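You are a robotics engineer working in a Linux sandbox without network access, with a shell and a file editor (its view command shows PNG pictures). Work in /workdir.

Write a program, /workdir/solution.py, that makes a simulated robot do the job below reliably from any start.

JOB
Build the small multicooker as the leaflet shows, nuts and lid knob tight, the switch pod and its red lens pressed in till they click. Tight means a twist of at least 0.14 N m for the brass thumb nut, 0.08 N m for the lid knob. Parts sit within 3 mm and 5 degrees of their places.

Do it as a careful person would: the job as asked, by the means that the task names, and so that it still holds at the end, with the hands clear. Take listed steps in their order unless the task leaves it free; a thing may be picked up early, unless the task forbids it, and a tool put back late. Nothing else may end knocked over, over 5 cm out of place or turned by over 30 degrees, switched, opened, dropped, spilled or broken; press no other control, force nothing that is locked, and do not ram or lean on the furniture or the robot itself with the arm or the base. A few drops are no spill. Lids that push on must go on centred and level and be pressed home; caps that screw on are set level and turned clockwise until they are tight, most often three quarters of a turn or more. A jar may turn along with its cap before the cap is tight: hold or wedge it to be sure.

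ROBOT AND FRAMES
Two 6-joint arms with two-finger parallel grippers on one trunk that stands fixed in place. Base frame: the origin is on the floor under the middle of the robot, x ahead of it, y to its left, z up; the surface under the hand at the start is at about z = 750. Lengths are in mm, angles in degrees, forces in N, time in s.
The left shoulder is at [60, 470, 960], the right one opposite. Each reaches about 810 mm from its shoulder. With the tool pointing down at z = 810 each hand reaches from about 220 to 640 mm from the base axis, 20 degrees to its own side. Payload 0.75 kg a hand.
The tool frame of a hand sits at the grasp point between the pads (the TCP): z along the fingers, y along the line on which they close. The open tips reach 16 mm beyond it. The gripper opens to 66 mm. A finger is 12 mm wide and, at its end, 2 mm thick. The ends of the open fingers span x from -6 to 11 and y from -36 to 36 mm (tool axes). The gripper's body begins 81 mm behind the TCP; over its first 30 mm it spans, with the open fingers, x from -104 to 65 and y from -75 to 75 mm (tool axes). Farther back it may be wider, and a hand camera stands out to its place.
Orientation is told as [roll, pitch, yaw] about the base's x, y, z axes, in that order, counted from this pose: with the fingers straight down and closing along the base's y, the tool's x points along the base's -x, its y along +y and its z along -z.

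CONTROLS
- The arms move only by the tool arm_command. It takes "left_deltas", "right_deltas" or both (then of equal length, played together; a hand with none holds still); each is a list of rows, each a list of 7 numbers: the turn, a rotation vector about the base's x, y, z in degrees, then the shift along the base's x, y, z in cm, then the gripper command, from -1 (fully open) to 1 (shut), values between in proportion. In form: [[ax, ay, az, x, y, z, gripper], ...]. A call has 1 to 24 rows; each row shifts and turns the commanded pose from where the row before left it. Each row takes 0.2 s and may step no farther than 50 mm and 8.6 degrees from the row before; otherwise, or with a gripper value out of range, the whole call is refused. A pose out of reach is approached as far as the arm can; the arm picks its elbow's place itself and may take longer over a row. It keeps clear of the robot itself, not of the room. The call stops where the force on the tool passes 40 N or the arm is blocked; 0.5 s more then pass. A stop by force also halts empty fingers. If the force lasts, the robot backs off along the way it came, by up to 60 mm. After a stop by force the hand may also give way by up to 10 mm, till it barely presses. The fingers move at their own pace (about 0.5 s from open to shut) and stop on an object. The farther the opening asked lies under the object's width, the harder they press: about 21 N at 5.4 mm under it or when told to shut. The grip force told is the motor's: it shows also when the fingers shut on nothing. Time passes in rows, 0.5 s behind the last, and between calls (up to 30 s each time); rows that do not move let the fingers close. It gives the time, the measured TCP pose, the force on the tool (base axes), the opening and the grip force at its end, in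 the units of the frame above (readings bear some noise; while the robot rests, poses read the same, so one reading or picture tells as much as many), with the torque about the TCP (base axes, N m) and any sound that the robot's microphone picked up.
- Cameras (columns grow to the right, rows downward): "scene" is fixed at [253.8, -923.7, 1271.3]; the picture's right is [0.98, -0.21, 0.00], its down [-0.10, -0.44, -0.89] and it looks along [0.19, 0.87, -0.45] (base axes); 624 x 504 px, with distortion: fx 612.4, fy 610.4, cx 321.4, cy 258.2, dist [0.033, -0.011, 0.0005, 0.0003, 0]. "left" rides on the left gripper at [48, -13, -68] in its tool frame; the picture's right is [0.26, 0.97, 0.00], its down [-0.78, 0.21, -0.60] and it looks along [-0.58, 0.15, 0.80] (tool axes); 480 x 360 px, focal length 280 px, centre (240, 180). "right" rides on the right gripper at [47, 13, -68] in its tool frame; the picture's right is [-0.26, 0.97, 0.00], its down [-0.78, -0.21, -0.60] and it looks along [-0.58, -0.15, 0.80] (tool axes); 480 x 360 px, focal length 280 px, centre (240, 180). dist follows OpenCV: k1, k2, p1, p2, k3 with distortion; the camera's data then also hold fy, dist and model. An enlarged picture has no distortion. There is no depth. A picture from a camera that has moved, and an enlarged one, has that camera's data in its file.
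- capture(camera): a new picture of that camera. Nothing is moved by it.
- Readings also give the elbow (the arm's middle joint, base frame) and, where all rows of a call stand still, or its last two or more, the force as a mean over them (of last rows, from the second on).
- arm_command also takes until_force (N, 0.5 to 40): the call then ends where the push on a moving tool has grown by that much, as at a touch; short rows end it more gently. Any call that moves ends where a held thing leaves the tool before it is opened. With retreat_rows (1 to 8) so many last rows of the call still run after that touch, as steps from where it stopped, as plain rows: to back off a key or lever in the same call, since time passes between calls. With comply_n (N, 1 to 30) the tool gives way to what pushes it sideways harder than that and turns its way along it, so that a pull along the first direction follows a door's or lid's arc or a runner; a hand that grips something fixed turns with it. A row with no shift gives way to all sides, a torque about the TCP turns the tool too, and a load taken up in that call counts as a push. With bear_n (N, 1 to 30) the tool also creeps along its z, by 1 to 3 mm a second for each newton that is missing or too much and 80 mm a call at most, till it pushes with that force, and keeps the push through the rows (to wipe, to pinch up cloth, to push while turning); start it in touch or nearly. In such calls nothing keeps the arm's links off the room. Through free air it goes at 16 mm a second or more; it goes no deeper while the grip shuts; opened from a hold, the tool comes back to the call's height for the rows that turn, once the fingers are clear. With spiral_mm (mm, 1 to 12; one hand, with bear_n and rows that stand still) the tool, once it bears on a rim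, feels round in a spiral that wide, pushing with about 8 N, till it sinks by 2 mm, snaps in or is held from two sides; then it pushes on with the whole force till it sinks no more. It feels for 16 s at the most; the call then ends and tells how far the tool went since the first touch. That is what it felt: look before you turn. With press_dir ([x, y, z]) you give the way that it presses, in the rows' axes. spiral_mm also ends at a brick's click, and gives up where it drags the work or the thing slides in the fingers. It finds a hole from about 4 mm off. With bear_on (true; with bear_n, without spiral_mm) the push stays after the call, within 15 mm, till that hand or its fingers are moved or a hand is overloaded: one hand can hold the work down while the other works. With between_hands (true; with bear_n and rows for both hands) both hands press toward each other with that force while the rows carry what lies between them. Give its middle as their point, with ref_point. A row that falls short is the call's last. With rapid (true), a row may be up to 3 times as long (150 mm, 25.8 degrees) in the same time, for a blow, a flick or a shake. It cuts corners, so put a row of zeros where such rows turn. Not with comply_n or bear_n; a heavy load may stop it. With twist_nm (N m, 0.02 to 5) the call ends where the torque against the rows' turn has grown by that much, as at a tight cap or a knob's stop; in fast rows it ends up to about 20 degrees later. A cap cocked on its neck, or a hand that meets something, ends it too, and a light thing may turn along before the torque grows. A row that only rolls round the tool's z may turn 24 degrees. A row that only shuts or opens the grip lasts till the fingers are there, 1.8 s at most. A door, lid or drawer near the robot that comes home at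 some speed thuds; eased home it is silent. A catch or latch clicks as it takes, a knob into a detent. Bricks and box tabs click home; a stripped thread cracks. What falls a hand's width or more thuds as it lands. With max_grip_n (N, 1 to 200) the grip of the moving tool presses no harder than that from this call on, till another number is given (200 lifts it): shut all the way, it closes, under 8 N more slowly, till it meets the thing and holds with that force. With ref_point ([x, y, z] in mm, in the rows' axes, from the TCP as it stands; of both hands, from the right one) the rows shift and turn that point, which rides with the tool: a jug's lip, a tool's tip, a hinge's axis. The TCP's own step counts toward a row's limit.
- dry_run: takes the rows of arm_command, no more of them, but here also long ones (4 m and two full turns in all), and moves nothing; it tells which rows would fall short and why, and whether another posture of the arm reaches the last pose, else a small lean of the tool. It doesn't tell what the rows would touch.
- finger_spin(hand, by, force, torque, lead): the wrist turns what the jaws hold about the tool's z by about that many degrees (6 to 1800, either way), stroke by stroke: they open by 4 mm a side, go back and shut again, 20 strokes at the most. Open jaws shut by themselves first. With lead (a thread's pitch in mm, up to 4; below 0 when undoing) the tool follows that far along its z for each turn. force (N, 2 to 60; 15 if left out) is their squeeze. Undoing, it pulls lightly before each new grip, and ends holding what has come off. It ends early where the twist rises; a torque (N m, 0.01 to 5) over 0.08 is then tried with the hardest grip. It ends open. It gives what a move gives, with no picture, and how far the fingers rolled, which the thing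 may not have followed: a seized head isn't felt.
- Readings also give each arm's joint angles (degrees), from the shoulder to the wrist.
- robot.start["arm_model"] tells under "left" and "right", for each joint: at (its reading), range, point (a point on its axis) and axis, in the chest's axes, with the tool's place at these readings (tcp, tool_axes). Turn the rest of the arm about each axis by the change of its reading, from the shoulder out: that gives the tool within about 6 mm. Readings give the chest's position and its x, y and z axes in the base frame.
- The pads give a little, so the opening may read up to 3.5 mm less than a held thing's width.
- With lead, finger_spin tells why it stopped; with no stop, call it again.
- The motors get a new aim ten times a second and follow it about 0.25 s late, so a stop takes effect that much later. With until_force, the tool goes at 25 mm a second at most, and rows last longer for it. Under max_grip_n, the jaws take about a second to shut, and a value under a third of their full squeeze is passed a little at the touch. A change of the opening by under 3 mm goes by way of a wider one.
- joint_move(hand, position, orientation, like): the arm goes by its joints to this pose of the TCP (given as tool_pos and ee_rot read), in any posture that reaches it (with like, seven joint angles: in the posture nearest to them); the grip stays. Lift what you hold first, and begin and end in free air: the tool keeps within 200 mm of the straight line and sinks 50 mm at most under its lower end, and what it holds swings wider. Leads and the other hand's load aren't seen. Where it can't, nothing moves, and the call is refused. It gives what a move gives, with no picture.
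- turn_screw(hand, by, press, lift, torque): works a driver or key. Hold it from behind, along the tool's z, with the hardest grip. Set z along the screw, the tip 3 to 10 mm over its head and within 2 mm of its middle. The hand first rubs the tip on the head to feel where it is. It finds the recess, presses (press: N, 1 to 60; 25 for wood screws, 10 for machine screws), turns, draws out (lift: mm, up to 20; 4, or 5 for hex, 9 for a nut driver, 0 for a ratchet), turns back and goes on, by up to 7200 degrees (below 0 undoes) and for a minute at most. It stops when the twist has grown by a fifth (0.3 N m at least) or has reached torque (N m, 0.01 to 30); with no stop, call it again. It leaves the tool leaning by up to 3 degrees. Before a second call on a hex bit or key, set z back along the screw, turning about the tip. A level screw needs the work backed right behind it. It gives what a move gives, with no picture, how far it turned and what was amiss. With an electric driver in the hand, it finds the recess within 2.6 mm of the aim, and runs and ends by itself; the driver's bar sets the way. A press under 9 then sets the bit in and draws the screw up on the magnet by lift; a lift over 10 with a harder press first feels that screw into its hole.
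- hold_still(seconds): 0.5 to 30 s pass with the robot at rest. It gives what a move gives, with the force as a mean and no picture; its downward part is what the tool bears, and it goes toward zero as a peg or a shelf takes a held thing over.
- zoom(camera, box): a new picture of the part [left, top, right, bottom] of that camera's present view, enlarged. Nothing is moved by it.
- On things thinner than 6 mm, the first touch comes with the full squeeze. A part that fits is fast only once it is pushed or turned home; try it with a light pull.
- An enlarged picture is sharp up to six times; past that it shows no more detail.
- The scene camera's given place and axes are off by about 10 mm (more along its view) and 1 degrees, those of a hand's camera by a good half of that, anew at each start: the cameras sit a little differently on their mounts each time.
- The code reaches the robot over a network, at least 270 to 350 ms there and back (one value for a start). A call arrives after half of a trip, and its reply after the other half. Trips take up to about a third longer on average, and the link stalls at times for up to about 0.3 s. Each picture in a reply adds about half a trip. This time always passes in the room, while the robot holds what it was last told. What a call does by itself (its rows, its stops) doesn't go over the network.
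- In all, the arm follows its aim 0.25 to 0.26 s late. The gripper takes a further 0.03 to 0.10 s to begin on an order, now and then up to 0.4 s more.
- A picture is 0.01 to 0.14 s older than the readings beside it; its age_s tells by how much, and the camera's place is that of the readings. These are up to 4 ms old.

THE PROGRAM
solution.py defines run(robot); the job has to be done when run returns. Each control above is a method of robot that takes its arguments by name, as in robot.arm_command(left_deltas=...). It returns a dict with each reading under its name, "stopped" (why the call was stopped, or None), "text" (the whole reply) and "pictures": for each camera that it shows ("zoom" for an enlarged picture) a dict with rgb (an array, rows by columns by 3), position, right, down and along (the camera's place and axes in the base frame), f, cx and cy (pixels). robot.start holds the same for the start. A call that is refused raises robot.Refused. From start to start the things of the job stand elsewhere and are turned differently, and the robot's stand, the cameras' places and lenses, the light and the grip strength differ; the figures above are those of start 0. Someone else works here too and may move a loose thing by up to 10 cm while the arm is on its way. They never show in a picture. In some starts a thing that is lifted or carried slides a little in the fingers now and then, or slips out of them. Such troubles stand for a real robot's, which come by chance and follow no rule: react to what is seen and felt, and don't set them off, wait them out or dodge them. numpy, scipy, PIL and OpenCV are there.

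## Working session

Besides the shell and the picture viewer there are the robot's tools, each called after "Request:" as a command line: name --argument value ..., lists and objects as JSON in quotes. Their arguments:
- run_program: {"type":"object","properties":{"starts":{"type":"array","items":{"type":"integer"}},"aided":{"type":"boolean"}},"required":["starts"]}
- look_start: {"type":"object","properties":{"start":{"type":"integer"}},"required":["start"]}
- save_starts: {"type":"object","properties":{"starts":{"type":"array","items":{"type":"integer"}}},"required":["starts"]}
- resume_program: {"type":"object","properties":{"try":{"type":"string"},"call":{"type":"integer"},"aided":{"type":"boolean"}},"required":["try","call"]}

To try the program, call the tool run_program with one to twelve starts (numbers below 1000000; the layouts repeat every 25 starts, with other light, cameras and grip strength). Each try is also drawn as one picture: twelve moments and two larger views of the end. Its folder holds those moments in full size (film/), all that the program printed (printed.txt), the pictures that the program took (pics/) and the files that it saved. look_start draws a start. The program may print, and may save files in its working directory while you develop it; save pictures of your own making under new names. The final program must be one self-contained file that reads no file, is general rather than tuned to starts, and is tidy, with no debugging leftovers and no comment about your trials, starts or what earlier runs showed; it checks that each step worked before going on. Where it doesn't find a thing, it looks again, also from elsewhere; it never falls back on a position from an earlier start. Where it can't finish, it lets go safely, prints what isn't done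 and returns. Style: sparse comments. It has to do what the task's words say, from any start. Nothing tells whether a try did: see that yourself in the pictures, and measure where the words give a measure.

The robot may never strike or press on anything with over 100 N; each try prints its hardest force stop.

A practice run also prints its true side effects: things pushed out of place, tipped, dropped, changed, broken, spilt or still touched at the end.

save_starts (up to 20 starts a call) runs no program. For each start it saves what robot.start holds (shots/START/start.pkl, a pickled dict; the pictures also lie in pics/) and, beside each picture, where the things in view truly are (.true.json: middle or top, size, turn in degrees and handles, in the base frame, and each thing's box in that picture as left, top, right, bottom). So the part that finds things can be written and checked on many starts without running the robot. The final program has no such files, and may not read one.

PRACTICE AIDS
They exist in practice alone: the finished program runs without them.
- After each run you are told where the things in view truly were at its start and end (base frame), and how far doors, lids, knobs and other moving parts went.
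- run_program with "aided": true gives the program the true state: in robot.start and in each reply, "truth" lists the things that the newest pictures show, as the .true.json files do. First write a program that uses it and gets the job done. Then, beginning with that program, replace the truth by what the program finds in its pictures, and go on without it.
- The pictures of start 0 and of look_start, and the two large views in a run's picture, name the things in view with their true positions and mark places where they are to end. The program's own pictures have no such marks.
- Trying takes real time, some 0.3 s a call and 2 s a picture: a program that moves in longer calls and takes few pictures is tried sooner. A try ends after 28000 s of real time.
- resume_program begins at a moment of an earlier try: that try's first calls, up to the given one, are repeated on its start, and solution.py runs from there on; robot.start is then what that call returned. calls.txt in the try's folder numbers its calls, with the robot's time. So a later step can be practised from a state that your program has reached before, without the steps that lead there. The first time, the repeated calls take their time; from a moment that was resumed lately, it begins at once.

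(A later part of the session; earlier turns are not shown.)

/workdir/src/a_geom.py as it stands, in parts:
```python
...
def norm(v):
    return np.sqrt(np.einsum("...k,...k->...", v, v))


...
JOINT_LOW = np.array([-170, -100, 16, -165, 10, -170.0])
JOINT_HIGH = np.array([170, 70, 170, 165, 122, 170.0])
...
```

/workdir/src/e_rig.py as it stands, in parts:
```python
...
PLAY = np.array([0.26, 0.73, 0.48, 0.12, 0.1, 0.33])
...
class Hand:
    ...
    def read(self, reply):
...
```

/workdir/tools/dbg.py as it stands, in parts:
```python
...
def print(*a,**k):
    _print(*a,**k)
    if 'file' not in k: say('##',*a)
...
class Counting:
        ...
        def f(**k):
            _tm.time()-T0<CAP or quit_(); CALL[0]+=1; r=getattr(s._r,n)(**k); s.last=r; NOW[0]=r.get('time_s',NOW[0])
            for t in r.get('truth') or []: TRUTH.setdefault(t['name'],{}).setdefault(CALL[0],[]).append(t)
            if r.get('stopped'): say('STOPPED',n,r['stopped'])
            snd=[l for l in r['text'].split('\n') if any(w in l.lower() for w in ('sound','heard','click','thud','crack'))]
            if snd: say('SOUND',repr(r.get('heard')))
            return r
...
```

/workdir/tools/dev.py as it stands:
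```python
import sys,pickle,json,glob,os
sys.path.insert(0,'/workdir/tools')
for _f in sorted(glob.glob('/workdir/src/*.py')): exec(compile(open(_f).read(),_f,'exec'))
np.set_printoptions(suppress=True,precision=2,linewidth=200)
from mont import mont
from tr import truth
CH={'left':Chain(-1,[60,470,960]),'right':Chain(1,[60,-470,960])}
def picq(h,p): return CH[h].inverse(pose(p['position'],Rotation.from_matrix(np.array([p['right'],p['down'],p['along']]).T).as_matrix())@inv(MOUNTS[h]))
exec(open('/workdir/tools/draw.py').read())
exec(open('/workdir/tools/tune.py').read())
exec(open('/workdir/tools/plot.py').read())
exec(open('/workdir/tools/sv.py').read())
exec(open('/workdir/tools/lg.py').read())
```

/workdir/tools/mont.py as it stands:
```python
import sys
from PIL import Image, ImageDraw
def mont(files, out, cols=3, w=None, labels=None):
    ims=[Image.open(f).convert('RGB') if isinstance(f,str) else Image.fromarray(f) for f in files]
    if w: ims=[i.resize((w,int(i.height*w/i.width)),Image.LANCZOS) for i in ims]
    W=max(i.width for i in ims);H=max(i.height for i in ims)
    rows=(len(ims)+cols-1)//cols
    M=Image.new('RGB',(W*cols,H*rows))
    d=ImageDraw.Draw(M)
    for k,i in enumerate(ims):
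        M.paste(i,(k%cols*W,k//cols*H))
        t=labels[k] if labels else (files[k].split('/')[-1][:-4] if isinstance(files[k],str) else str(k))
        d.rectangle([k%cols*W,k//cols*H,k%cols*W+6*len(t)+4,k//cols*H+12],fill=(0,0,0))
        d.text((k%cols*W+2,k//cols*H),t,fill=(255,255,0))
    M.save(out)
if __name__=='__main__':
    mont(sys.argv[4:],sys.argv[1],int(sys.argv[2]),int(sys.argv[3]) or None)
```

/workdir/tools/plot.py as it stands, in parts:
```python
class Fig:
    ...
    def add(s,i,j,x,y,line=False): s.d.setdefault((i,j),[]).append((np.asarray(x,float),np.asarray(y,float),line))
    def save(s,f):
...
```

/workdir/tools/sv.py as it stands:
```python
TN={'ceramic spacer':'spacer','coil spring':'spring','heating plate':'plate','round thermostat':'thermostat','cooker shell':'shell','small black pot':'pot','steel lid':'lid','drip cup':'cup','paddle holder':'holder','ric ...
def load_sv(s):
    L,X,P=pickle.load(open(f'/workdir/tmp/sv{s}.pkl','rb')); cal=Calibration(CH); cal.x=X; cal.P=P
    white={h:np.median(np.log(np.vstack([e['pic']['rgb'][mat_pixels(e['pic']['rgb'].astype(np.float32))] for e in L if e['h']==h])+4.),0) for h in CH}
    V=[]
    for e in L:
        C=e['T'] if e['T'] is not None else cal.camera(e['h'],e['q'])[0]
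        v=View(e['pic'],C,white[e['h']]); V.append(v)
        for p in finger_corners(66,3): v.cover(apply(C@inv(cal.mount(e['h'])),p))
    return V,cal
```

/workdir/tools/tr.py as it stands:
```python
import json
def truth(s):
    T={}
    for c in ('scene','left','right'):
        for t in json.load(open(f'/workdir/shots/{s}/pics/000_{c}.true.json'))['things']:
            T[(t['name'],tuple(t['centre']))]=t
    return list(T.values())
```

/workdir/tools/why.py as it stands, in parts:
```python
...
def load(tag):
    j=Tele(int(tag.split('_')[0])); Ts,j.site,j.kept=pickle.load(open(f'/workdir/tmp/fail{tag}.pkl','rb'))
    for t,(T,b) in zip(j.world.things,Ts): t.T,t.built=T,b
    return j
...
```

```bash
cd /workdir; awk '$1>=545 && $1<=700' runs/047_start20/trace.txt | grep -v detect | cut -c1-140 | head -130
```

```text
 546 confirm shell True [-0.6  0.5  1.7  0.   1.7  1.6] tilt 1 drift [-0.1 -0.2 -0.   1.  -0.8  0.7]
 546 PICK shell left [404. 117. 808.] tilt 1 -> [404. 114. 762.] tilt 2
 548 travel left [473. 157. 907.] err [ 0.   0.1 -0.   1.2  0.  -0.2]
 549 confirm shell True [ 0.5  0.  -0.5 -0.4  0.2 -0.3] tilt 1 drift [-0.  -0.1 -0.  -0.  -0.3  0.3]
 550   settle [-0.7 -0.4 -1. ] 1
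 551   settle [-0.5  1.1 -0.5] 1
 552 picked True open 8.2 of 10.6
 553 travel left [475. 152. 894.] err [ 0.2  0.3  0.1 -0.3  2.5 -2.2]
 554   size_up 0.55 len 1082 [ 1.2 -0.1 -0.5 -2.2 -0.2 -1.6] open 8.2
 556   touch [0.  0.  0.2 1.4 1.7 0.8] F [-1.0, 2.3, 0.5]
 558   touch [-0.1 -0.1 -0.   1.1 -0.   1.6] F [1.3, -0.4, -1.7]
 560 confirm shell True [-0.   0.6  0.2 -1.2  0.5  1.1] tilt 1 drift [-0.  -0.1 -0.  -0.1 -0.4  0.3]
 560 PICK shell right [405. 116. 807.] tilt 15 -> seat tilt 15
 562 travel right [345.  64. 905.] err [ 0.3 -0.1  0.3 -4.3  2.3  2.7]
 563 confirm shell True [ 2.7  0.4 -1.   0.2  0.5  1.3] tilt 3 drift [ 0.  -0.  -0.   0.   0.2  0.4]
 565   settle [ 2.  -0.3 -0.6] 2
 570   settle [ 1.6  1.6 -4.5] 5
 570 ## Setback: the fingers do not get round the shell
 571   touch [ 0.9 -0.9  0.2  0.4  4.8  5.6] F [2.5, 3.5, -2.1]
 571 ===== shell t=1592 cpu=180 wall=3667
 571 PICK shell right [406. 114. 808.] tilt 18 -> seat tilt 15
 573 travel right [333.  82. 907.] err [-0.3  0.1  0.8  2.9  3.   6.5]
 574 confirm shell True [-2.5 -1.4  1.  -0.2 -0.6 -1.8] tilt 0 drift [ 0.1 -0.1 -0.1  0.5  0.4  0.4]
 576 ## Setback: something is in the way of the right hand
 577   touch [  2.3  -1.2   0.9  -2.3  16.6 -20.1] F [-0.6, -0.6, -0.5]
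 577 ===== shell t=1624 cpu=190 wall=3716
 577 PICK shell right [404. 116. 807.] tilt 15 -> seat tilt 15
 579 travel right [343.  63. 904.] err [ 0.4  0.2 -1.1  0.6 -4.6 -9.5]
 580 confirm shell True [ 0.5 -0.2  0.2  0.1  0.5  0.5] tilt 1 drift [ 0.  -0.1 -0.1  0.3  0.1  0.4]
 582 ## Setback: something is in the way of the right hand
 583   touch [ -0.5   0.3  -1.1  -1.9  -3.6 -16.5] F [1.2, 1.9, -2.2]
 583 ===== shell t=1655 cpu=200 wall=3758
 583 PICK shell right [404. 116. 807.] tilt 15 -> seat tilt 15
 585 travel right [340.  67. 905.] err [  0.2  -0.4  -1.3  -0.1  -2.8 -16.1]
 586 confirm shell True [-0.5  0.3  0.1 -1.1 -2.6 -0.2] tilt 0 drift [ 0.2 -0.1 -0.1  0.4  0.4  0.6]
 588 ## Setback: something is in the way of the right hand
 589   touch [ -0.6   0.2  -0.9  -1.2  -4.2 -22.4] F [5.5, 7.7, -0.9]
 589 ===== shell t=1685 cpu=210 wall=3799
 589 PICK shell right [403. 114. 807.] tilt 15 -> seat tilt 15
 590 travel right [330.  83. 905.] err [ -0.7   0.5  -0.8  -2.1  -3.2 -20.9]
 591 found [('shell', 398, 105, 806, 1)]
 591 confirm shell False [-0.1 -0.2  3.3 -5.2 -8.8 -0.5] tilt 1 drift [ 0.2 -0.1 -0.   0.6  0.4  0.7]
 591 picked False open 20.1 of 10.6
 591 PICK shell right [398. 105. 806.] tilt 7 -> seat tilt 8
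 593 travel right [352.  40. 905.] err [  0.5   0.1  -1.6  -2.4  -4.3 -32.8]
 594 confirm shell True [-0.3 -0.5  0.3 -0.   0.3  2.8] tilt 1 drift [ 0.1  0.1 -0.1 -0.   0.3  0.7]
 596 ## Setback: something is in the way of the right hand
 597   touch [ -0.6   0.8  -1.6  -3.   -8.4 -40.7] F [-2.1, -4.0, -4.2]
 597 ===== shell t=1737 cpu=230 wall=3882
 597 PICK shell right [398. 105. 809.] tilt 7 -> seat tilt 8
 598 travel right [352.  40. 908.] err [  0.3   0.4  -1.6  -3.6  -6.2 -28.2]
 599 found [('shell', 388, 81, 807, 1)]
 599 confirm shell False [  0.4   0.5  -2.2 -10.5 -24.2  -2.5] tilt 1 drift [ 0.1  0.  -0.  -0.1  0.3  0.3]
 599 picked False open 20.1 of 10.6
 599 PICK shell right [388.  81. 807.] tilt 1 -> seat tilt 2
 600 travel right [352.  10. 906.] err [ -0.9   0.6  -1.6  -2.8  -9.4 -36.3]
 601 confirm shell True [ 0.   0.2  0.1 -0.3 -0.7 -0.3] tilt 0 drift [ 0.   0.1 -0.  -0.1  0.5  0.6]
 603 ## Setback: something is in the way of the right hand
 604   touch [ -1.6   1.    0.2  -4.7  -7.3 -40.2] F [0.5, 1.1, -4.1]
 604 ===== shell t=1781 cpu=247 wall=3983
 604 PICK shell right [388.  80. 807.] tilt 1 -> seat tilt 2
 605 travel right [335.  21. 906.] err [ -0.9   1.3  -0.1  -4.7  -5.2 -34.7]
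 608 travel left [ 326.  136. 1084.] err [ 0.2 -0.2 -0.4 -0.7 -1.1 -2.2]
 612 travel left [332. 225. 980.] err [ 0.4  0.2  0.1  1.5  0.8 -1.1]
 614 travel left [501. 132. 951.] err [-0.1 -0.2 -0.   0.4  0.   1.9]
 615 found [('shell', 374, 38, 807, 0)]
 615 confirm shell False [ -0.5   0.2  17.6 -13.3 -42.3   0.1] tilt 0 drift [0. 0. 0. 0. 0. 0.]
 615 picked False open 19.5 of 10.6
 615 PICK shell right [374.  38. 807.] tilt 1 -> seat tilt 2
 617 travel right [299.  15. 906.] err [  1.3   0.   -0.   -3.8  -3.1 -13.4]
 618 confirm shell True [ 0.6 -0.3  0.1 -0.3  0.  -0.5] tilt 1 drift [ 0.2 -0.1 -0.   0.6  0.6  0.5]
 620 ## Setback: something is in the way of the right hand
 621   touch [ -0.1  -0.1  -0.1  -1.9  -2.9 -22.4] F [-0.2, 0.2, -3.1]
 621 ===== shell t=1887 cpu=277 wall=4187
 621 PICK shell right [374.  38. 806.] tilt 1 -> seat tilt 2
 622 travel right [362. -41. 906.] err [ -0.2  -0.    0.   -0.2  -3.2 -22.9]
 623 confirm shell True [-0.  -0.1  0.3 -0.4 -0.5  0.4] tilt 1 drift [-0.   0.  -0.   0.3  0.2  0.3]
 626   settle [ 2.3 -1.7  0.5] 3
 631   settle [ 0.9 -0.3  0.9] 5
 632 picked True open 9.9 of 10.6
 633 travel right [ 421. -203.  886.] err [-0.4  0.  -0.1 -1.1 -2.7 -4.2]
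 634   size_up 0.51 len 930 [ 0.8  1.  -5.7  5.8 -1.3 -0.2] open 8.8
 634 ## Setback: the shell has slid in the fingers
 635   touch [-0.4  0.2 -0.1  0.1 -1.2 -2.2] F [-0.2, 0.2, -4.9]
 635 ===== shell t=1933 cpu=284 wall=4262
 636 travel right [ 416. -205.  884.] err [-0.2  0.2 -0.3 -0.  -0.7 -1.1]
 637   size_up 0.43 len 912 [ 0.8  0.8 -5.2  6.1 -1.3  0.5] open 8.8
 637   cooker 0.64/0.63 len 1835 [-0.1 -0.1 -0.2  0. ]
 637   parent 0.55 len 702 [-0.   0.1 -0.   0.1 -0.6 -0.1]
 639   size_up 0.57 len 948 [ 0.6 -1.7 -6.2  4.9 -0.5 -2.8] open 8.8
 639   parent 0.57 len 449 [-0.1  0.   0.   0.6  1.5 -0.1]
 641   size_up 0.47 len 934 [-0.4  0.3 -5.9  4.5  0.  -0.4] open 8.8
 641   parent 0.57 len 349 [-0.3  0.1  0.  -0.2 -0.  -0.7]
 643   size_up 0.52 len 930 [ 0.6  1.  -5.6  5.6 -1.1 -1. ] open 8.7
 643   parent 0.52 len 436 [ 0.   0.1 -0.  -0.5 -1.3 -0.1]
 643 lined up [-1.4  0.6 -0.5 -0.6 -0.7 10.1]
 644   touch [-0.1  0.1  0.2 -0.6  0.9  1.9] F [4.1, 3.9, -1.9]
 645   touch [ 0.5 -0.4 -0.   1.7  0.2  4.6] F [0.5, 0.3, 8.0]
 646   wiggle 1.8 -0.4747884433809304 [ 0.2 -0.3  0.   2.7  1.2  2.4]
 647   touch [ 0.3 -0.7  0.2  2.9  1.6  4.5] F [3.1, -0.1, 11.9]
 649   size_up 0.56 len 935 [-0.3 -0.4 -6.3  5.4 -1.1  0.7] open 8.4
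 649   cooker 0.62/0.63 len 1801 [-0.1  0.1  0.7  0. ]
 649   parent 0.50 len 680 [-0.1  0.   0.   0.7  0.6  0.2]
 651   size_up 0.52 len 969 [-2.5  5.  -6.8 10.9  2.6 -5.5] open 8.4
 651   parent 0.47 len 486 [ 0.   0.1 -0.  -0.4 -1.4 -0. ]
 653   size_up 0.54 len 976 [ -4.1   6.3  -6.5  13.    4.8 -11.4] open 8.3
 653 ## Setback: the shell has slid in the fingers
 654   touch [-0.1 -0.1  0.2 -1.1  1.7 -1.1] F [0.8, 0.1, -5.2]
 654 ===== shell t=1990 cpu=294 wall=4409
 655 travel right [ 583. -517.  890.] err [ 0.2 -0.4 -0.5 -1.3 -0.5  3.2]
 656 ## Setback: the shell does not show in the hand
 657   touch [ 0.   0.2  0.2 -1.   0.2 -3.3] F [0.7, 0.2, -3.9]
 657 ===== shell t=2009 cpu=301 wall=4459
 658 travel right [ 416. -206.  880.] err [-0.4  0.2  0.4 -2.9  1.  -4.3]
 659   size_up 0.52 len 970 [ -6.4   5.   -8.6  12.7   7.5 -14.9] open 7.7
 659   cooker 0.65/0.65 len 1552 [-0.1  0.   0.7  0. ]
 659   parent 0.49 len 561 [ 0.3 -0.1 -0.  -0.1 -0.   0.7]
 661   size_up 0.60 len 959 [-5.7  4.2 -8.9 12.   4.8 -9.3] open 7.7
 661 ## Setback: the shell has slid in the fingers
 662   touch [-0.1 -0.  -0.1  1.2  1.4 -0.7] F [-0.3, 0.5, -5.7]
 662 ===== shell t=2034 cpu=309 wall=4543
 663 travel right [ 580. -515.  894.] err [ 0.4 -0.5 -1.1  2.3 -2.7  4.1]
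 664   size_up 0.60 len 841 [-14.7  -1.6 -20.1   7.   15.7 -25.8] open 8.3
 665 travel right [ 398. -209.  882.] err [-0.4 -0.2  0.   2.1  0.8  2.4]
 666   size_up 0.67 len 698 [-19.7   5.9 -16.7  13.5  19.8 -33.4] open 7.4
 666 ## Setback: the shell has slid in the fingers
 667   touch [-0.   0.6  0.5 -2.7  5.1 -5.3] F [0.5, 1.3, -5.8]
 667 ===== shell t=2073 cpu=324 wall=4645
 668 travel right [ 568. -522.  892.] err [ 0.5 -0.9 -1.5  1.8 -5.8  4.8]
 669   size_up 0.74 len 668 [-27.8   2.9 -17.4  12.1  23.9 -51.2] open 12.9
```

```bash
cd /workdir; cat tools/plot.py | head -40; cat tmp/w3.py; cat tools/tele.py; cat tools/tt.sh
```

```text
class Fig:
    def __init__(s,r,c,w=260,h=220): s.r,s.c,s.w,s.h=r,c,w,h; s.d={}
    def add(s,i,j,x,y,line=False): s.d.setdefault((i,j),[]).append((np.asarray(x,float),np.asarray(y,float),line))
    def save(s,f):
        im=np.full((s.r*s.h,s.c*s.w,3),255,np.uint8); cols=[(200,0,0),(0,140,0),(0,0,220),(0,140,200),(160,0,160),(0,0,0),(120,120,0)]
        for (i,j),ss in s.d.items():
            X=np.concatenate([a[0] for a in ss]); Y=np.concatenate([a[1] for a in ss]); x0,x1,y0,y1=X.min(),X.max()+1e-9,Y.min(),Y.max()+1e-9
            P=lambda x,y:(int(j*s.w+8+(x-x0)/(x1-x0)*(s.w-16)),int(i*s.h+s.h-16-(y-y0)/(y1-y0)*(s.h-32)))
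            cv2.rectangle(im,P(x0,y0),P(x1,y1),(200,200,200))
            if x0<0<x1: cv2.line(im,P(0,y0),P(0,y1),(180,180,180))
            if y0<0<y1: cv2.line(im,P(x0,0),P(x1,0),(180,180,180))
            cv2.putText(im,'x %.3g..%.3g y %.3g..%.3g'%(x0,x1,y0,y1),(j*s.w+6,i*s.h+12),0,.38,(0,0,0),1,cv2.LINE_AA)
            for n,(x,y,l) in enumerate(ss):
                for k in range(len(x)):
                    cv2.circle(im,P(x[k],y[k]),2,cols[n%7],-1)
                    if l and k: cv2.line(im,P(x[k-1],y[k-1]),P(x[k],y[k]),cols[n%7],1,cv2.LINE_AA)
        cv2.imwrite(f,im)
import sys; sys.argv=sys.argv[:1]
exec(open('/workdir/tools/why.py').read())
def from_run(k,path):
    j=Tele(k); S=pickle.load(open(path,'rb')); j.rig.cal.x=S['x']; W=j.world=World(S['origin']); W.leaflet=Block(PALE,S['leaflet'])
    for t,(T,b) in zip(W.things,S['things']): t.T,t.built=T,b
    j.site,j.kept,j.done=S['site'],S['kept'],S['done']; return j
if __name__=='x':
    j=from_run(7,'/workdir/runs/044_start7/state_56.pkl'); W=j.world
    f=W.all('spacer')[2]; pts=apply(f.T,SPACER.points[::7]); d=-np.min([s.distance(apply(inv(T),pts),0) for s,T in W.solids([f])],0); print(d.max(),np.mean(d>.5))
    f.T=W.laid(f.kind,np.eye(3),[247,291]); print(W.origin,W.all('spring')[0].middle-W.origin)
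    sp=W.all("spring")[0]; T0=sp.T
    try: j.build(STEPS[0])
    except Setback as e: print(e)
    print(j.out,[t.kind.name for t in j.fixed])
    sp.T=T0; sp.built=False; W.things=[t for t in W.things if t.kind.name in('base','spring')]; why(j,W.all('spring')[0])
# tele.py starts... : plans the whole job with teleporting skills
exec(open('/workdir/tools/dev.py').read())
import time
exec(open('/workdir/tools/worlds.py').read()); exec(open('/workdir/tools/top.py').read())
np.set_printoptions(precision=0)
class FakeRobot:
    def __init__(s,k): s.start=pickle.load(open(f'/workdir/shots/{k}/start.pkl','rb'))
class Tele(Job):
    def __init__(s,k,shift=(0,0)):
        super().__init__(FakeRobot(k%12)); s.rig.cal.x=pickle.load(open(f'/workdir/tmp/sv{k%12}.pkl','rb'))[1]; W=s.world=true_world(k) if k<12 else random_world(k); s.out=[]
        s.missing=[t.kind.name for t in W.things if t.T is None]
        W.things=[t for t in W.things if t.T is not None]; W.fence_leaflet()
        for h in s.hands: h.q=h.readings_for(parking(h))
        def follow(ways,**k):
            for h,w in ways.items(): h.q=w[-1]; h.opening=h.width if not h.held else h.grip.width
        s.rig.follow=follow
    def note(s,*a): s.out.append(' '.join(map(str,a)))
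    def pick(s,t,m):
        h=m.hand; s.travel(h,hover(t.T@m.grip.T),m.grip.opening); h.q=h.readings_for(t.T@m.grip.T); h.grip=m.grip; h.held=t; h.hold=h.taken=inv(m.grip.T); h.opening=m.grip.width; h.width=0
        b=m.goal@m.grip.T
        s.note('%s:%s(t%.0f>%.0f e%.0f>%.0f%s)%s'%(t.kind.name,h.name[0],180-tilt_of(h.tool),180-tilt_of(b),h.q[2],h.readings_for(b)[2],' sk%.0f'%np.degrees(np.arcsin(abs(h.tool[2,1]))) if abs(h.tool[2,1])>.1 else '','' if m.final else '>%s'%m.goal[:2,3].round())); return True
    def release(s,h):
        h.held.T=h.tool@h.hold; h.held=None; h.width=h.opening=h.grip.opening; h.q=h.readings_for(hover(h.tool))
    def lay(s,t,m):
        s.travel(m.hand,shifted(m.goal,14*EZ)@inv(m.hand.hold)); m.hand.q=m.hand.readings_for(m.goal@inv(m.hand.hold)); s.release(m.hand); t.T=shifted(m.goal,-t.kind.drop*EZ); return True
    def press(s,t):
        p=Planner(s.world,s.hands,t,[],s.world.things,t.kind.presses); h,g=p.cheapest(*p.first); h.width=h.opening=g.opening; s.travel(h,hover(t.T@g.T,.6)); s.note('press:%s(t%.0f>0 e%.0f>99)'%(h.name[0],180-tilt_of(t.T@g.T),h.q[2])); return True
    def confirm(s,*a): return True
    def insert(s,st,h): h.q=h.readings_for(h.held.kind.matched(s.seat(st),h.tool@h.hold)@inv(h.hold))
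    def screw(s,w): r=np.array(s.roll_range(w.hand,w.tool)); r[1]-r[0]<300 and s.note('roll',r)
    def inspect(s,st,t,h): s.look_at(t.middle,130+t.shape.radius); t.T=s.seat(st); return True
    def regain(s):
        e=sys.exc_info()[1]; raise e
def sim(k,shift=(0,0)):
    j=Tele(k,shift); t0=time.time(); res='ok'
    for i,st in enumerate(STEPS):
        if not [t for t in j.world.all(st.name) if not t.built]: continue
        try: j.build(st); j.done+=1
        except Setback as e:
            j.note('\n   FAIL',st.name,e,'\n'); res='FAIL'; cv2.imwrite(f'/workdir/tmp/fail{k}_{i}.png',top(j.world,j.site,tag='%d %s'%(k,str(e)[:40]))[...,::-1]); pickle.dump(([(t.T,t.built) for t in j.world.things],j.site,j.kept),open(f'/workdir/tmp/fail{k}_{i}.pkl','wb'))
            t=[t for t in j.world.all(st.name) if not t.built][0]; j.base.built=True; j.site=j.base.T; t.T=j.seat(st); t.built=True
            for h in j.hands: h.held=None; h.q=h.readings_for(parking(h))
    print('== start',k,res,'origin',j.world.origin[:2],'site',j.site[:2,3],round(heading(j.site[:3,0])),'missing',j.missing,'%.0fs'%(time.time()-t0)); print('  ',' '.join(j.out if 'v' in sys.argv else [o for o in j.out if o[0] in '\nr' or max(map(int,re.findall(r'[t>](\d+)[> ]',o)[:2]))>44 or min(map(int,re.search(r'e(\d+)>(\d+)',o).groups()))<36]),len(j.out),flush=True)
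if __name__=='__main__':
    for k in sys.argv[1:]: k.isdigit() and sim(int(k))
#!/bin/bash
# tt.sh starts... : tele on two CPUs
cd /workdir; rm -f tmp/fail*; A=(); B=(); i=0
for k in "$@"; do if ((i++%2)); then B+=($k); else A+=($k); fi; done
OMP_NUM_THREADS=1 python tools/tele.py "${A[@]}" > tmp/t1.txt 2>&1 & OMP_NUM_THREADS=1 python tools/tele.py "${B[@]}" > tmp/t2.txt 2>&1; wait; cat tmp/t1.txt tmp/t2.txt
```

```bash
cd /workdir; python - <<'E'
exec(open('/workdir/tools/dev.py').read())
np.set_printoptions(precision=1)
J=pickle.load(open('runs/047_start20/joints.pkl','rb'))
for e in J:
    if 560<=e['call']<=605 and e['hand']=='right':
        print(e['call'],len(e['rows']),'at',e['at'],'miss',e['q']-e['at'],'minelb %.0f'%e['way'][:,2].min(),'aim0-q0',e['aim0']-e['q0'],'T' if e['k'].get('touching') else '')
print(JOINT_LOW,JOINT_HIGH)
E
```

```text
562 20 at [ 57.7  58.8  25.1  11.8  91.5 116.2] miss [ 0.4 -0.7  0.9  0.1 -0.5 -0. ] minelb 25 aim0-q0 [-0.2 -0.  -0.2  0.2  0.  -0.3] 
564 3 at [ 57.7  54.9  41.1  13.9  77.7 113.4] miss [-0.2  0.2  0.4  0.2 -0.6 -0. ] minelb 33 aim0-q0 [ 0.1  1.  -0.8  0.1  0.5  0.3] 
565 1 at [ 57.7  54.9  41.1  13.9  77.7 113.4] miss [-0.2  0.   0.2  0.2  0.   0. ] minelb 41 aim0-q0 [-0.2 -0.9  0.2 -0.1  0.3 -0.3] 
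566 3 at [ 58.1  56.3  41.7  14.   75.6 113.1] miss [-0.3  0.   0.7  0.1  0.  -0.1] minelb 41 aim0-q0 [ 0.4 -0.8 -0.6 -0.3  0.1  0.3] 
567 1 at [ 58.1  56.4  41.7  14.   75.7 113.2] miss [-0.2  0.1 -0.4  0.1 -0.   0.1] minelb 42 aim0-q0 [ 0.4  0.7  0.2 -0.2 -0.1 -0.2] 
568 1 at [ 58.1  56.4  41.5  14.   75.8 113.2] miss [-0.1 -0.1  1.1  0.1 -0.8 -0.4] minelb 42 aim0-q0 [ 0.4  0.6 -0.2 -0.2  0.1  0.3] 
569 1 at [ 58.   56.4  41.7  14.3  75.7 113. ] miss [ 0.   0.1 -0.9  0.1  0.2  0. ] minelb 42 aim0-q0 [ 0.3  0.7  0.1 -0.2  0.5 -0.1] 
570 1 at [ 58.1  56.4  41.5  14.1  75.9 113.1] miss [ 0.  -0.1  1.1  0.2 -0.8 -0.1] minelb 41 aim0-q0 [ 0.3  0.6 -0.2  0.  -0.   0.3] 
571 8 at [ 56.8  52.4  39.2  14.   82.5 114. ] miss [ 0.3  0.1 -1.2 -0.3 -0.2  0.1] minelb 39 aim0-q0 [ 0.2  0.7  0.1 -0.2  0.8  0.4] T
573 28 at [ 59.8  52.8  36.8  11.3  79.8 -48. ] miss [-0.1  3.1 -7.2 -0.1  4.5  0.2] minelb 37 aim0-q0 [-0.6 -0.8  0.7  0.2  0.3  0.2] 
575 3 at [ 61.6  59.   32.6   8.7  79.3 -47.3] miss [-0.1  1.9 -6.2  0.2  4.   0.1] minelb 31 aim0-q0 [ 0.3 -1.2  5.6 -0.1 -3.7 -0.5] 
576 1 at [ 61.5  59.   32.6   9.1  79.3 -47.5] miss [ 0.   1.3 -5.7  0.   3.4  0.3] minelb 33 aim0-q0 [ 0.4  0.   5.6 -0.3 -3.1  0.2] 
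577 8 at [ 60.6  62.5  11.3   9.2  96.1 -45.3] miss [ 0.9 -0.3  4.9  0.1 -7.  -1.5] minelb 11 aim0-q0 [ 0.4 -3.2  7.2  0.  -4.4 -0.7] T
579 30 at [ 58.1  56.   30.8  11.   88.  115.6] miss [-0.4 -2.7  7.   0.5 -4.7 -0.5] minelb 27 aim0-q0 [0. 0. 0. 0. 0. 0.] 
581 3 at [ 58.7  56.6  37.7  11.4  80.1 114. ] miss [-0.1  0.1  2.6  0.  -2.4  0.3] minelb 38 aim0-q0 [-0.2  0.5 -5.2  0.   3.4  0.4] 
582 1 at [ 58.7  56.7  37.6  11.6  80.2 113.9] miss [ 0.   0.1  2.7  0.2 -2.3  0. ] minelb 38 aim0-q0 [ 0.3  0.7 -1.9 -0.1  1.2 -0.5] 
583 8 at [ 57.6  53.7  35.   11.6  86.3 114.9] miss [ 0.  -1.2  5.4 -0.1 -3.8  0.2] minelb 35 aim0-q0 [ 0.3  0.6 -4.3 -0.1  3.5 -0.5] T
585 30 at [ 58.5  55.9  30.9  11.1  87.4 -64.4] miss [ 0.  -2.4  7.6 -0.3 -5.8 -0.1] minelb 31 aim0-q0 [-0.3  0.5 -5.9 -0.1  3.9  0.2] 
587 2 at [ 59.2  57.7  35.2  11.1  82.1 -65.1] miss [-0.3 -0.4  4.9  0.3 -3.8 -0.1] minelb 35 aim0-q0 [ 0.3  1.9 -7.   0.1  4.9 -0.3] 
588 2 at [ 59.2  57.7  35.2  11.1  82.1 -65.1] miss [-0.1 -0.2  4.3  0.2 -3.2 -0.1] minelb 35 aim0-q0 [ 0.4  0.9 -4.3 -0.1  2.9 -0.3] 
589 8 at [ 58.   54.6  33.7  11.1  87.5 -64.2] miss [-0.1 -1.2  6.4 -0.1 -4.8 -0.3] minelb 34 aim0-q0 [ 0.5  1.2 -5.9 -0.4  4.3  0.4] T
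590 8 at [ 60.9  55.3  31.9   8.8  83.7 -47.4] miss [ 0.  -0.9  5.6  0.1 -4.   0.1] minelb 32 aim0-q0 [-0.2  0.4 -6.9 -0.   4.9  0.6] 
593 25 at [58.3 61.  19.9  4.6 99.9 98.2] miss [ -0.1  -5.6  17.3   0.2 -12.1  -0.1] minelb 20 aim0-q0 [ 0.2  1.  -5.  -0.2  2.9  0.3] 
595 1 at [58.9 58.7 31.9  3.8 90.1 97.2] miss [-0.3 -2.1  8.6  0.5 -7.2  0.2] minelb 32 aim0-q0 [ -0.2   5.2 -16.7  -0.3  11.3   0.4] 
596 2 at [58.9 58.7 31.9  3.8 90.1 97.2] miss [-0.1 -1.1  8.7  0.  -6.8  0.1] minelb 32 aim0-q0 [ 0.4  1.7 -7.9 -0.4  6.3 -0.5] 
597 8 at [58.3 56.6 31.2  3.9 93.8 98. ] miss [-0.3 -1.9 11.5  0.4 -8.7  0.2] minelb 31 aim0-q0 [  0.6   3.  -10.2  -0.4   7.9  -0.5] T
598 7 at [ 58.6  61.7  17.8   4.  101.1  98.2] miss [ -0.2  -7.   19.1   0.4 -12.3  -0.1] minelb 18 aim0-q0 [  0.1   2.6 -12.   -0.5   8.8   0.1] 
600 7 at [59.4 49.3 41.9 -3.2 90.7 85. ] miss [-0.3 -0.8  8.5  0.1 -6.6  1.3] minelb 39 aim0-q0 [  0.4   6.5 -18.5  -0.2  11.4   0.4] 
602 2 at [59.2 50.  48.8 -3.1 83.2 84.7] miss [-0.   1.4  3.2 -0.  -3.9  0.4] minelb 49 aim0-q0 [ 0.4 -0.5 -7.  -0.2  5.7 -0.8] 
603 2 at [59.2 50.  48.8 -3.  83.2 84.7] miss [ 0.2 -0.2  3.8 -0.1 -3.8  0.4] minelb 49 aim0-q0 [ 0.3  0.4 -2.6 -0.2  2.8 -0.6] 
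604 8 at [59.4 47.7 45.  -3.1 89.  85. ] miss [ 0.   0.6  6.6 -0.  -5.4 -0.1] minelb 45 aim0-q0 [ 0.1 -1.7 -5.3  0.3  4.9 -0.8] T
605 9 at [ 61.2  49.6  41.5  -2.6  90.9 101.7] miss [-0.1  0.3  6.2  0.7 -5.  -0.1] minelb 41 aim0-q0 [ 0.1 -1.4 -7.   0.2  5.5 -0.2] 
[-170. -100.   16. -165.   10. -170.] [170.  70. 170. 165. 122. 170.]
```

```bash
cd /workdir; cat > tmp/play.py <<'E'
exec(open('/workdir/tools/dev.py').read())
np.set_printoptions(precision=2)
allr=[]
for s in range(12,24):
    try: J=pickle.load(open(f'runs/047_start{s}/joints.pkl','rb'))
    except Exception: continue
    for hn in ('left','right'):
        E=[e for e in J if e['hand']==hn]
        if len(E)<150: continue
        R=[[] for _ in range(6)]
        for p,e in zip(E,E[1:]):
            if e['k'].get('touching') or p['k'].get('touching') or e['stopped'] or p['stopped'] or norm(p['q']-e['q0'])>0.15: continue
            if np.abs(e['way']-e['q0']).max()>3: continue
            sp,se=np.sign(p['aim']-p['at']),np.sign(e['aim']-e['at'])
            for j in range(6):
                if abs(e['aim'][j]-e['aim0'][j])>.01 and abs(p['aim'][j]-p['aim0'][j])>.01 and sp[j]!=se[j] and abs(p['q'][j]-p['q0'][j])>.05:
                    dq=(e['q'][j]-e['q0'][j])*se[j]; da=(e['aim'][j]-e['aim0'][j])*se[j]
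                    R[j].append((da-dq)/2); allr.append((s,j,da,dq,e['q'][2],e['q'][1],se[j],len(e['rows'])))
        print(s,hn,np.array([np.median(r) for r in R]),np.array([np.std(r) for r in R]),[len(r) for r in R])
A=np.array(allr)
for j in range(6):
    B=A[A[:,1]==j]; out=[]
    for a,b in ((16,35),(35,45),(45,55),(55,70),(70,90),(90,130)):
        m=(B[:,4]>a)&(B[:,4]<=b); out.append('%.2f±%.2f(%d)'%(np.median((B[m,2]-B[m,3])/2),np.std((B[m,2]-B[m,3])/2),m.sum()))
    print(j,PLAY[j],*out)
F=Fig(2,3,330,300)
for j in range(6):
    B=A[A[:,1]==j]
    for m in (B[:,4]<55,B[:,4]>=55): F.add(j//3,j%3,B[m,2],B[m,3])
F.save('/workdir/tmp/m.png')
E
python tmp/play.py 2>&1 | grep -v Warn; grep -ah "  settle" runs/047_start*/trace.txt | awk '{print $NF}' | sort | uniq -c; grep -ah -B1 "do not get round" runs/047_start*/trace.txt | grep -v "^--" | paste - - | cut -c1-120
```

```text
12 right [0.22 0.76 0.33 0.06 0.02 0.27] [0.07 0.12 0.15 0.07 0.17 0.1 ] [22, 12, 35, 53, 47, 54]
13 right [0.2  0.62 0.38 0.12 0.03 0.28] [0.09 0.12 0.21 0.1  0.17 0.11] [18, 14, 29, 44, 43, 51]
14 right [0.19 0.48 0.44 0.1  0.05 0.31] [0.07 0.18 0.16 0.1  0.17 0.15] [21, 16, 29, 39, 40, 36]
15 right [0.23 0.6  0.4  0.11 0.01 0.3 ] [0.1  0.19 0.25 0.12 0.33 0.15] [20, 12, 24, 34, 20, 34]
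17 left [0.21 0.58 0.29 0.1  0.03 0.28] [0.08 0.13 0.14 0.1  0.15 0.14] [25, 26, 37, 53, 33, 56]
18 right [0.22 0.73 0.44 0.14 0.01 0.26] [0.07 0.09 0.14 0.1  0.14 0.15] [25, 16, 25, 35, 40, 40]
19 right [0.32 0.79 0.4  0.1  0.03 0.3 ] [0.05 0.14 0.23 0.08 0.18 0.11] [9, 9, 21, 33, 24, 34]
20 right [0.29 0.62 0.32 0.07 0.03 0.27] [0.08 0.22 0.41 0.08 0.24 0.11] [5, 16, 31, 34, 29, 34]
22 right [0.22 0.7  0.28 0.09 0.05 0.23] [0.08 0.11 0.24 0.1  0.16 0.13] [47, 25, 60, 63, 69, 77]
23 left [ 0.24  0.73  0.3   0.05 -0.    0.31] [0.07 0.13 0.18 0.1  0.15 0.13] [21, 13, 37, 43, 47, 43]
0 0.26 0.24±0.03(2) 0.31±0.11(9) 0.23±0.07(26) 0.23±0.09(64) 0.20±0.08(44) 0.22±0.08(64)
1 0.73 0.68±0.13(5) 0.78±0.11(12) 0.77±0.24(13) 0.75±0.15(24) 0.76±0.09(20) 0.63±0.11(57)
2 0.48 -0.12±0.51(6) 0.21±0.35(19) 0.25±0.29(73) 0.33±0.19(96) 0.41±0.12(49) 0.39±0.12(69)
3 0.12 0.11±0.06(3) 0.13±0.08(26) 0.09±0.07(71) 0.09±0.09(117) 0.09±0.09(73) 0.10±0.12(116)
4 0.1 -0.03±0.37(9) 0.08±0.25(26) 0.02±0.21(78) 0.01±0.19(117) 0.04±0.11(55) 0.05±0.12(84)
5 0.33 0.29±0.10(7) 0.29±0.08(25) 0.27±0.10(66) 0.27±0.11(139) 0.27±0.13(77) 0.29±0.14(112)
     68 0
    453 1
    149 2
     71 3
     36 4
     76 5
  69   settle [ 3.  -2.5  4.2] 4	  69 ## Setback: the fingers do not get round the pod
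 235   settle [-1.2  1.3  3.1] 5	 235 ## Setback: the fingers do not get round the spacer
 247   settle [-0.1  1.9 -3. ] 5	 247 ## Setback: the fingers do not get round the spacer
 195   settle [-2.7 -0.2 -2.4] 5	 195 ## Setback: the fingers do not get round the plate
 639   settle [-0.7 -1.1  2.7] 5	 639 ## Setback: the fingers do not get round the pot
 858   settle [-2.6 -1.4 -4.8] 5	 858 ## Setback: the fingers do not get round the cup
 111   settle [-2.5  1.6 -0.5] 5	 111 ## Setback: the fingers do not get round the spring
 207   settle [-1.3  0.5 -2.9] 5	 207 ## Setback: the fingers do not get round the spacer
 293   settle [-0.2 -3.4  1.6] 5	 293 ## Setback: the fingers do not get round the spacer
 164   settle [-2.3  0.5 -2.1] 5	 164 ## Setback: the fingers do not get round the spacer
 570   settle [ 1.6  1.6 -4.5] 5	 570 ## Setback: the fingers do not get round the shell
1038   settle [-4.4 -0.8 -3. ] 5	1038 ## Setback: the fingers do not get round the holder
 852   settle [-2.5 -0.4 -2.3] 5	 852 ## Setback: the fingers do not get round the knob
```

View /workdir/tmp/m.png

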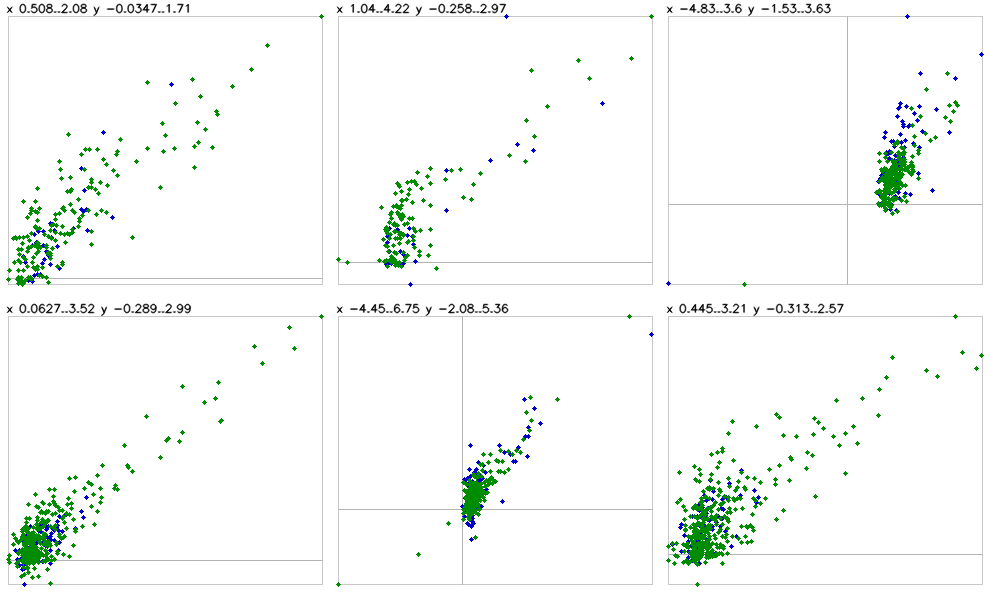

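```bash
cd /workdir; grep -a -n "cup" runs/047_start12/trace.txt | cut -c1-700 | head -8; awk '$1>=72 && $1<=125' runs/047_start19/trace.txt | grep -v "detect\|travel\|touch" | cut -c1-140 | head -48; tail -12 runs/047_start21/trace.txt | cut -c1-150; tail -3 runs/047_start21/printed.txt; cat tools/why.py
```

```text
3:  29 found [('base', 545, 28, 785, 0), ('shell', 684, 394, 805, 0), ('pot', 640, -177, 799, 1), ('lid', 433, -426, 780, 9), ('plate', 408, 445, 768, 1), ('paddle', 688, 27, 829, 1), ('holder', 608, -434, 773, 0), ('pod', 536, -138, 785, 2), ('cup', 763, -292, 761, 95), ('knob', 600, -347, 774, 1), ('thermostat', 423, 244, 774, 1), ('nut', 373, -257, 771, 0), ('nut', 376, -157, 771, 0), ('nut', 374, -27, 771, 16), ('lens', 346, -204, 761, 0), ('spring', 354, 245, 758, 0), ('spacer', 605, 171, 769, 0), ('spacer', 508, 270, 769, 0), ('spacer', 381, 75, 769, 0)]
700: 863 ===== cup t=1730 cpu=191 wall=3682
701: 863 PICK cup right [ 763. -292.  761.] tilt 50 -> [ 413. -482.  750.] tilt 45
704: 866 confirm cup False [  3.1   5.7 -89.   -9.2 -27.4  -3.7] tilt 90 drift [0. 0. 0. 0. 0. 0.]
706: 866 ## Setback: no hand can take the cup to its place
707: 866 ===== cup t=1739 cpu=192 wall=3695
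710: 872 found [('cup', 763, -292, 762, 94)]
711: 872 PICK cup right [ 763. -292.  762.] tilt 49 -> [ 413. -482.  750.] tilt 45
  74 confirm base True [-1.1 -0.6 -0.1  0.2 -0.7  2.4] tilt 1 drift [ 0.1 -0.1 -0.   0.4  0.6  0. ]
  75   settle [-1.3  1.5  1.2] 1
  80   settle [ 2.  -0.9 -1.9] 5
  81 ## Setback: the fingers missed the base
  83 ===== spring t=205 cpu=57 wall=596
  83 ===== base t=205 cpu=57 wall=596
  83 PICK base right [543.  33. 787.] tilt 31 -> seat tilt 31
  86 confirm base True [ 0.9  0.7  0.7 -0.4  0.4 -1.9] tilt 0 drift [-0.  -0.  -0.1 -0.4  0.3 -0.3]
  87   settle [ 0.7 -1.1  0.6] 1
  88   settle [-0.4 -1.2 -1. ] 1
  89 ## Setback: the fingers missed the base
  91 ===== spring t=224 cpu=58 wall=630
  91 ===== base t=224 cpu=58 wall=630
  91 PICK base right [543.  33. 785.] tilt 22 -> seat tilt 22
  93 confirm base True [-0.   0.  -0.2  0.   0.   0.2] tilt 0 drift [ 0.  -0.  -0.1 -0.5  0.3 -0.3]
  94   settle [ 0.  -0.9  2.4] 1
  95   settle [-0.6 -0.7 -0.1] 1
  96 ## Setback: the fingers missed the base
  98 ===== spring t=237 cpu=60 wall=653
  98 ===== base t=237 cpu=60 wall=653
  98 PICK base left [543.  33. 785.] tilt 30 -> seat tilt 30
 101 confirm base True [ 0.6  0.1  0.   0.   0.3 -0.2] tilt 0 drift [ 0.   0.1  0.  -0.3  1.3 -1.2]
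 102   settle [ 2.3 -1.2 -1.1] 1
 106   settle [-0.9 -0.4 -0.7] 4
 107 ## Setback: the fingers missed the base
 109 ===== spring t=260 cpu=60 wall=682
 109 ===== base t=260 cpu=60 wall=682
 109 PICK base left [543.  33. 785.] tilt 30 -> seat tilt 30
 112 confirm base True [ 0.5 -0.9 -0.6  0.4  0.3  2. ] tilt 1 drift [ 0.2 -0.   0.   0.3  1.5 -0.6]
 113   settle [-0.8  0.3  2.7] 1
 115   settle [-0.3 -1.4 -0.3] 2
 116 picked True open 59.2 of 57.2
 121 confirm base True [-0.  -0.5  1.8  0.2  3.4  0.7] tilt 1 drift [ 0.2  0.1  0.  -0.4  1.6 -0.8]
 121 PICK base right [527. -62. 786.] tilt 1 -> seat tilt 0
 125 confirm base True [-0.1  0.5 -0.   0.  -0.  -0.9] tilt 0 drift [ 0.1 -0.   0.  -0.5  0.4 -0.2]
  51   detect nut 0.24 [ 264. -297.  765.]
  52 travel right [ 248. -311.  874.] err [-0.2 -0.  -0.2 -1.6  0.5 -1.5]
  54   detect nut 0.16 [ 266. -300.  760.]
  56 travel left [267. 432. 961.] err [-0.2  0.7 -0.2 -1.2  1.5 -4.5]
  57   detect nut 0.20 [421. 384. 770.]
  58 travel left [393. 378. 875.] err [-0.1 -0.3 -0.  -1.  -0.2  1.5]
  60   detect nut 0.25 [403. 353. 772.]
  61 travel left [375. 365. 876.] err [ 0.  -0.4 -0.2 -0.1  0.4  2.2]
  63   detect nut 0.21 [403. 353. 771.]
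  65 travel right [ 592. -622.  947.] err [ 0.2 -0.4  0.  -1.2  0.7 -0.7]
  66   detect nut 0.19 [ 528. -502.  772.]
  67 travel right [ 503. -496.  878.] err [ 0.1  0.1  0.2 -2.1  1.8 -3.2]
import sys; ARGS=sys.argv[1:]; __name__='x'
exec(open('/workdir/tools/tele.py').read())
np.set_printoptions(precision=1)
def load(tag):
    j=Tele(int(tag.split('_')[0])); Ts,j.site,j.kept=pickle.load(open(f'/workdir/tmp/fail{tag}.pkl','rb'))
    for t,(T,b) in zip(j.world.things,Ts): t.T,t.built=T,b
    return j
def why(j,t,T=None):
    W=j.world; T=t.T if T is None else T; p=Planner(W,j.hands,t,j.kept,[]); print(t.kind.name,apply(T,t.kind.middle),'tilt %.0f'%tilt_of(T),'d',[round(norm((T[:3,3]-h.chain.shoulder)[:2])) for h in j.hands],'front',W.leaflet.low[0].round(),'cost',p.options(T)[0].min())
    out=[]; tools=T@t.kind.alike[:,None]@p.poses
    for h in j.hands:
        ok=(strain(h,tools)<np.inf)&(tools[...,2,2]<.05)&(np.abs(tools[...,2,1])<.55)
        for a,g in zip(*np.nonzero(ok)):
            U=tools[a,g]; rooms=[W.room(arm_balls(h,P,p.balls[g]),[t]) for P in (U,hover(U,.25),hover(U,.6),hover(U),shifted(U,25*EZ))]; rooms=np.array(rooms); k=np.unravel_index(rooms.argmin(),rooms.shape)
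            out.append((rooms.min(),h,U,g,k))
    for r,h,U,g,k in sorted(out,key=lambda o:-o[0])[:4]:
        P=(U,hover(U,.25),hover(U,.6),hover(U),shifted(U,25*EZ))[k[0]]; b=arm_balls(h,P,p.balls[g])[k[1]]
        d={'table':b[2]-TABLE_Z,'leaflet':W.leaflet.distance(b[None,:3])[0],'mat':MAT.distance(b[None,:3]-W.origin)[0],'fix':FIXTURES.distance(b[None,:3]-W.origin)[0],'body':max(b[0]-140,b[2]-860)}; d.update({u.kind.name:u.shape.distance(apply(inv(u.T),b[None,:3]))[0] for u in W.things if u is not t})
        print('   room %.1f'%r,h.name,'tilt %.0f'%(180-tilt_of(U)),'elbow %.0f'%h.readings_for(U)[2],'hover ok',h.reaches(hover(U)),'stage',k[0],'ball',np.r_[p.balls[g],np.zeros((6,4))][k[1]],min(d,key=d.get))
if ARGS:
  for a in ARGS:
    tag,name=a.split(':'); j=load(tag)
    for t in j.world.all(name):
        if not t.built: why(j,t)
def dbg(tag,name,k=0):
    j=load(tag); t=[t for t in j.world.all(name) if not t.built][k]; st=STEPS[int(tag.split('_')[1])]; p=j.planner(t); g=shifted(j.seat(st),st.free*EZ)
    last=p.options(g,lift=st.entry-st.free+12)[0][0]
    print('--',tag,name,t.middle,'first',p.first[0].min(1),'last',last.min(1))
    if p.first[0].min()>60: why(j,t)
    if last.min()>60: why(j,t,g)
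    lean=lambda c:sorted(set(int(round(np.degrees(np.arctan2(p.poses[g][0,2],-p.poses[g][2,2])))) for h,g in zip(*np.nonzero(c<np.inf))))
    print('  first leans',lean(p.first[0]),'\n  last',lean(last))
    for r in t.kind.rests:
        s=p.stages([r]); print('  rest',r[2].round(1),len(s),lean(np.min([x[2] for x in s],0)) if s else '')
    return j,t,p
```

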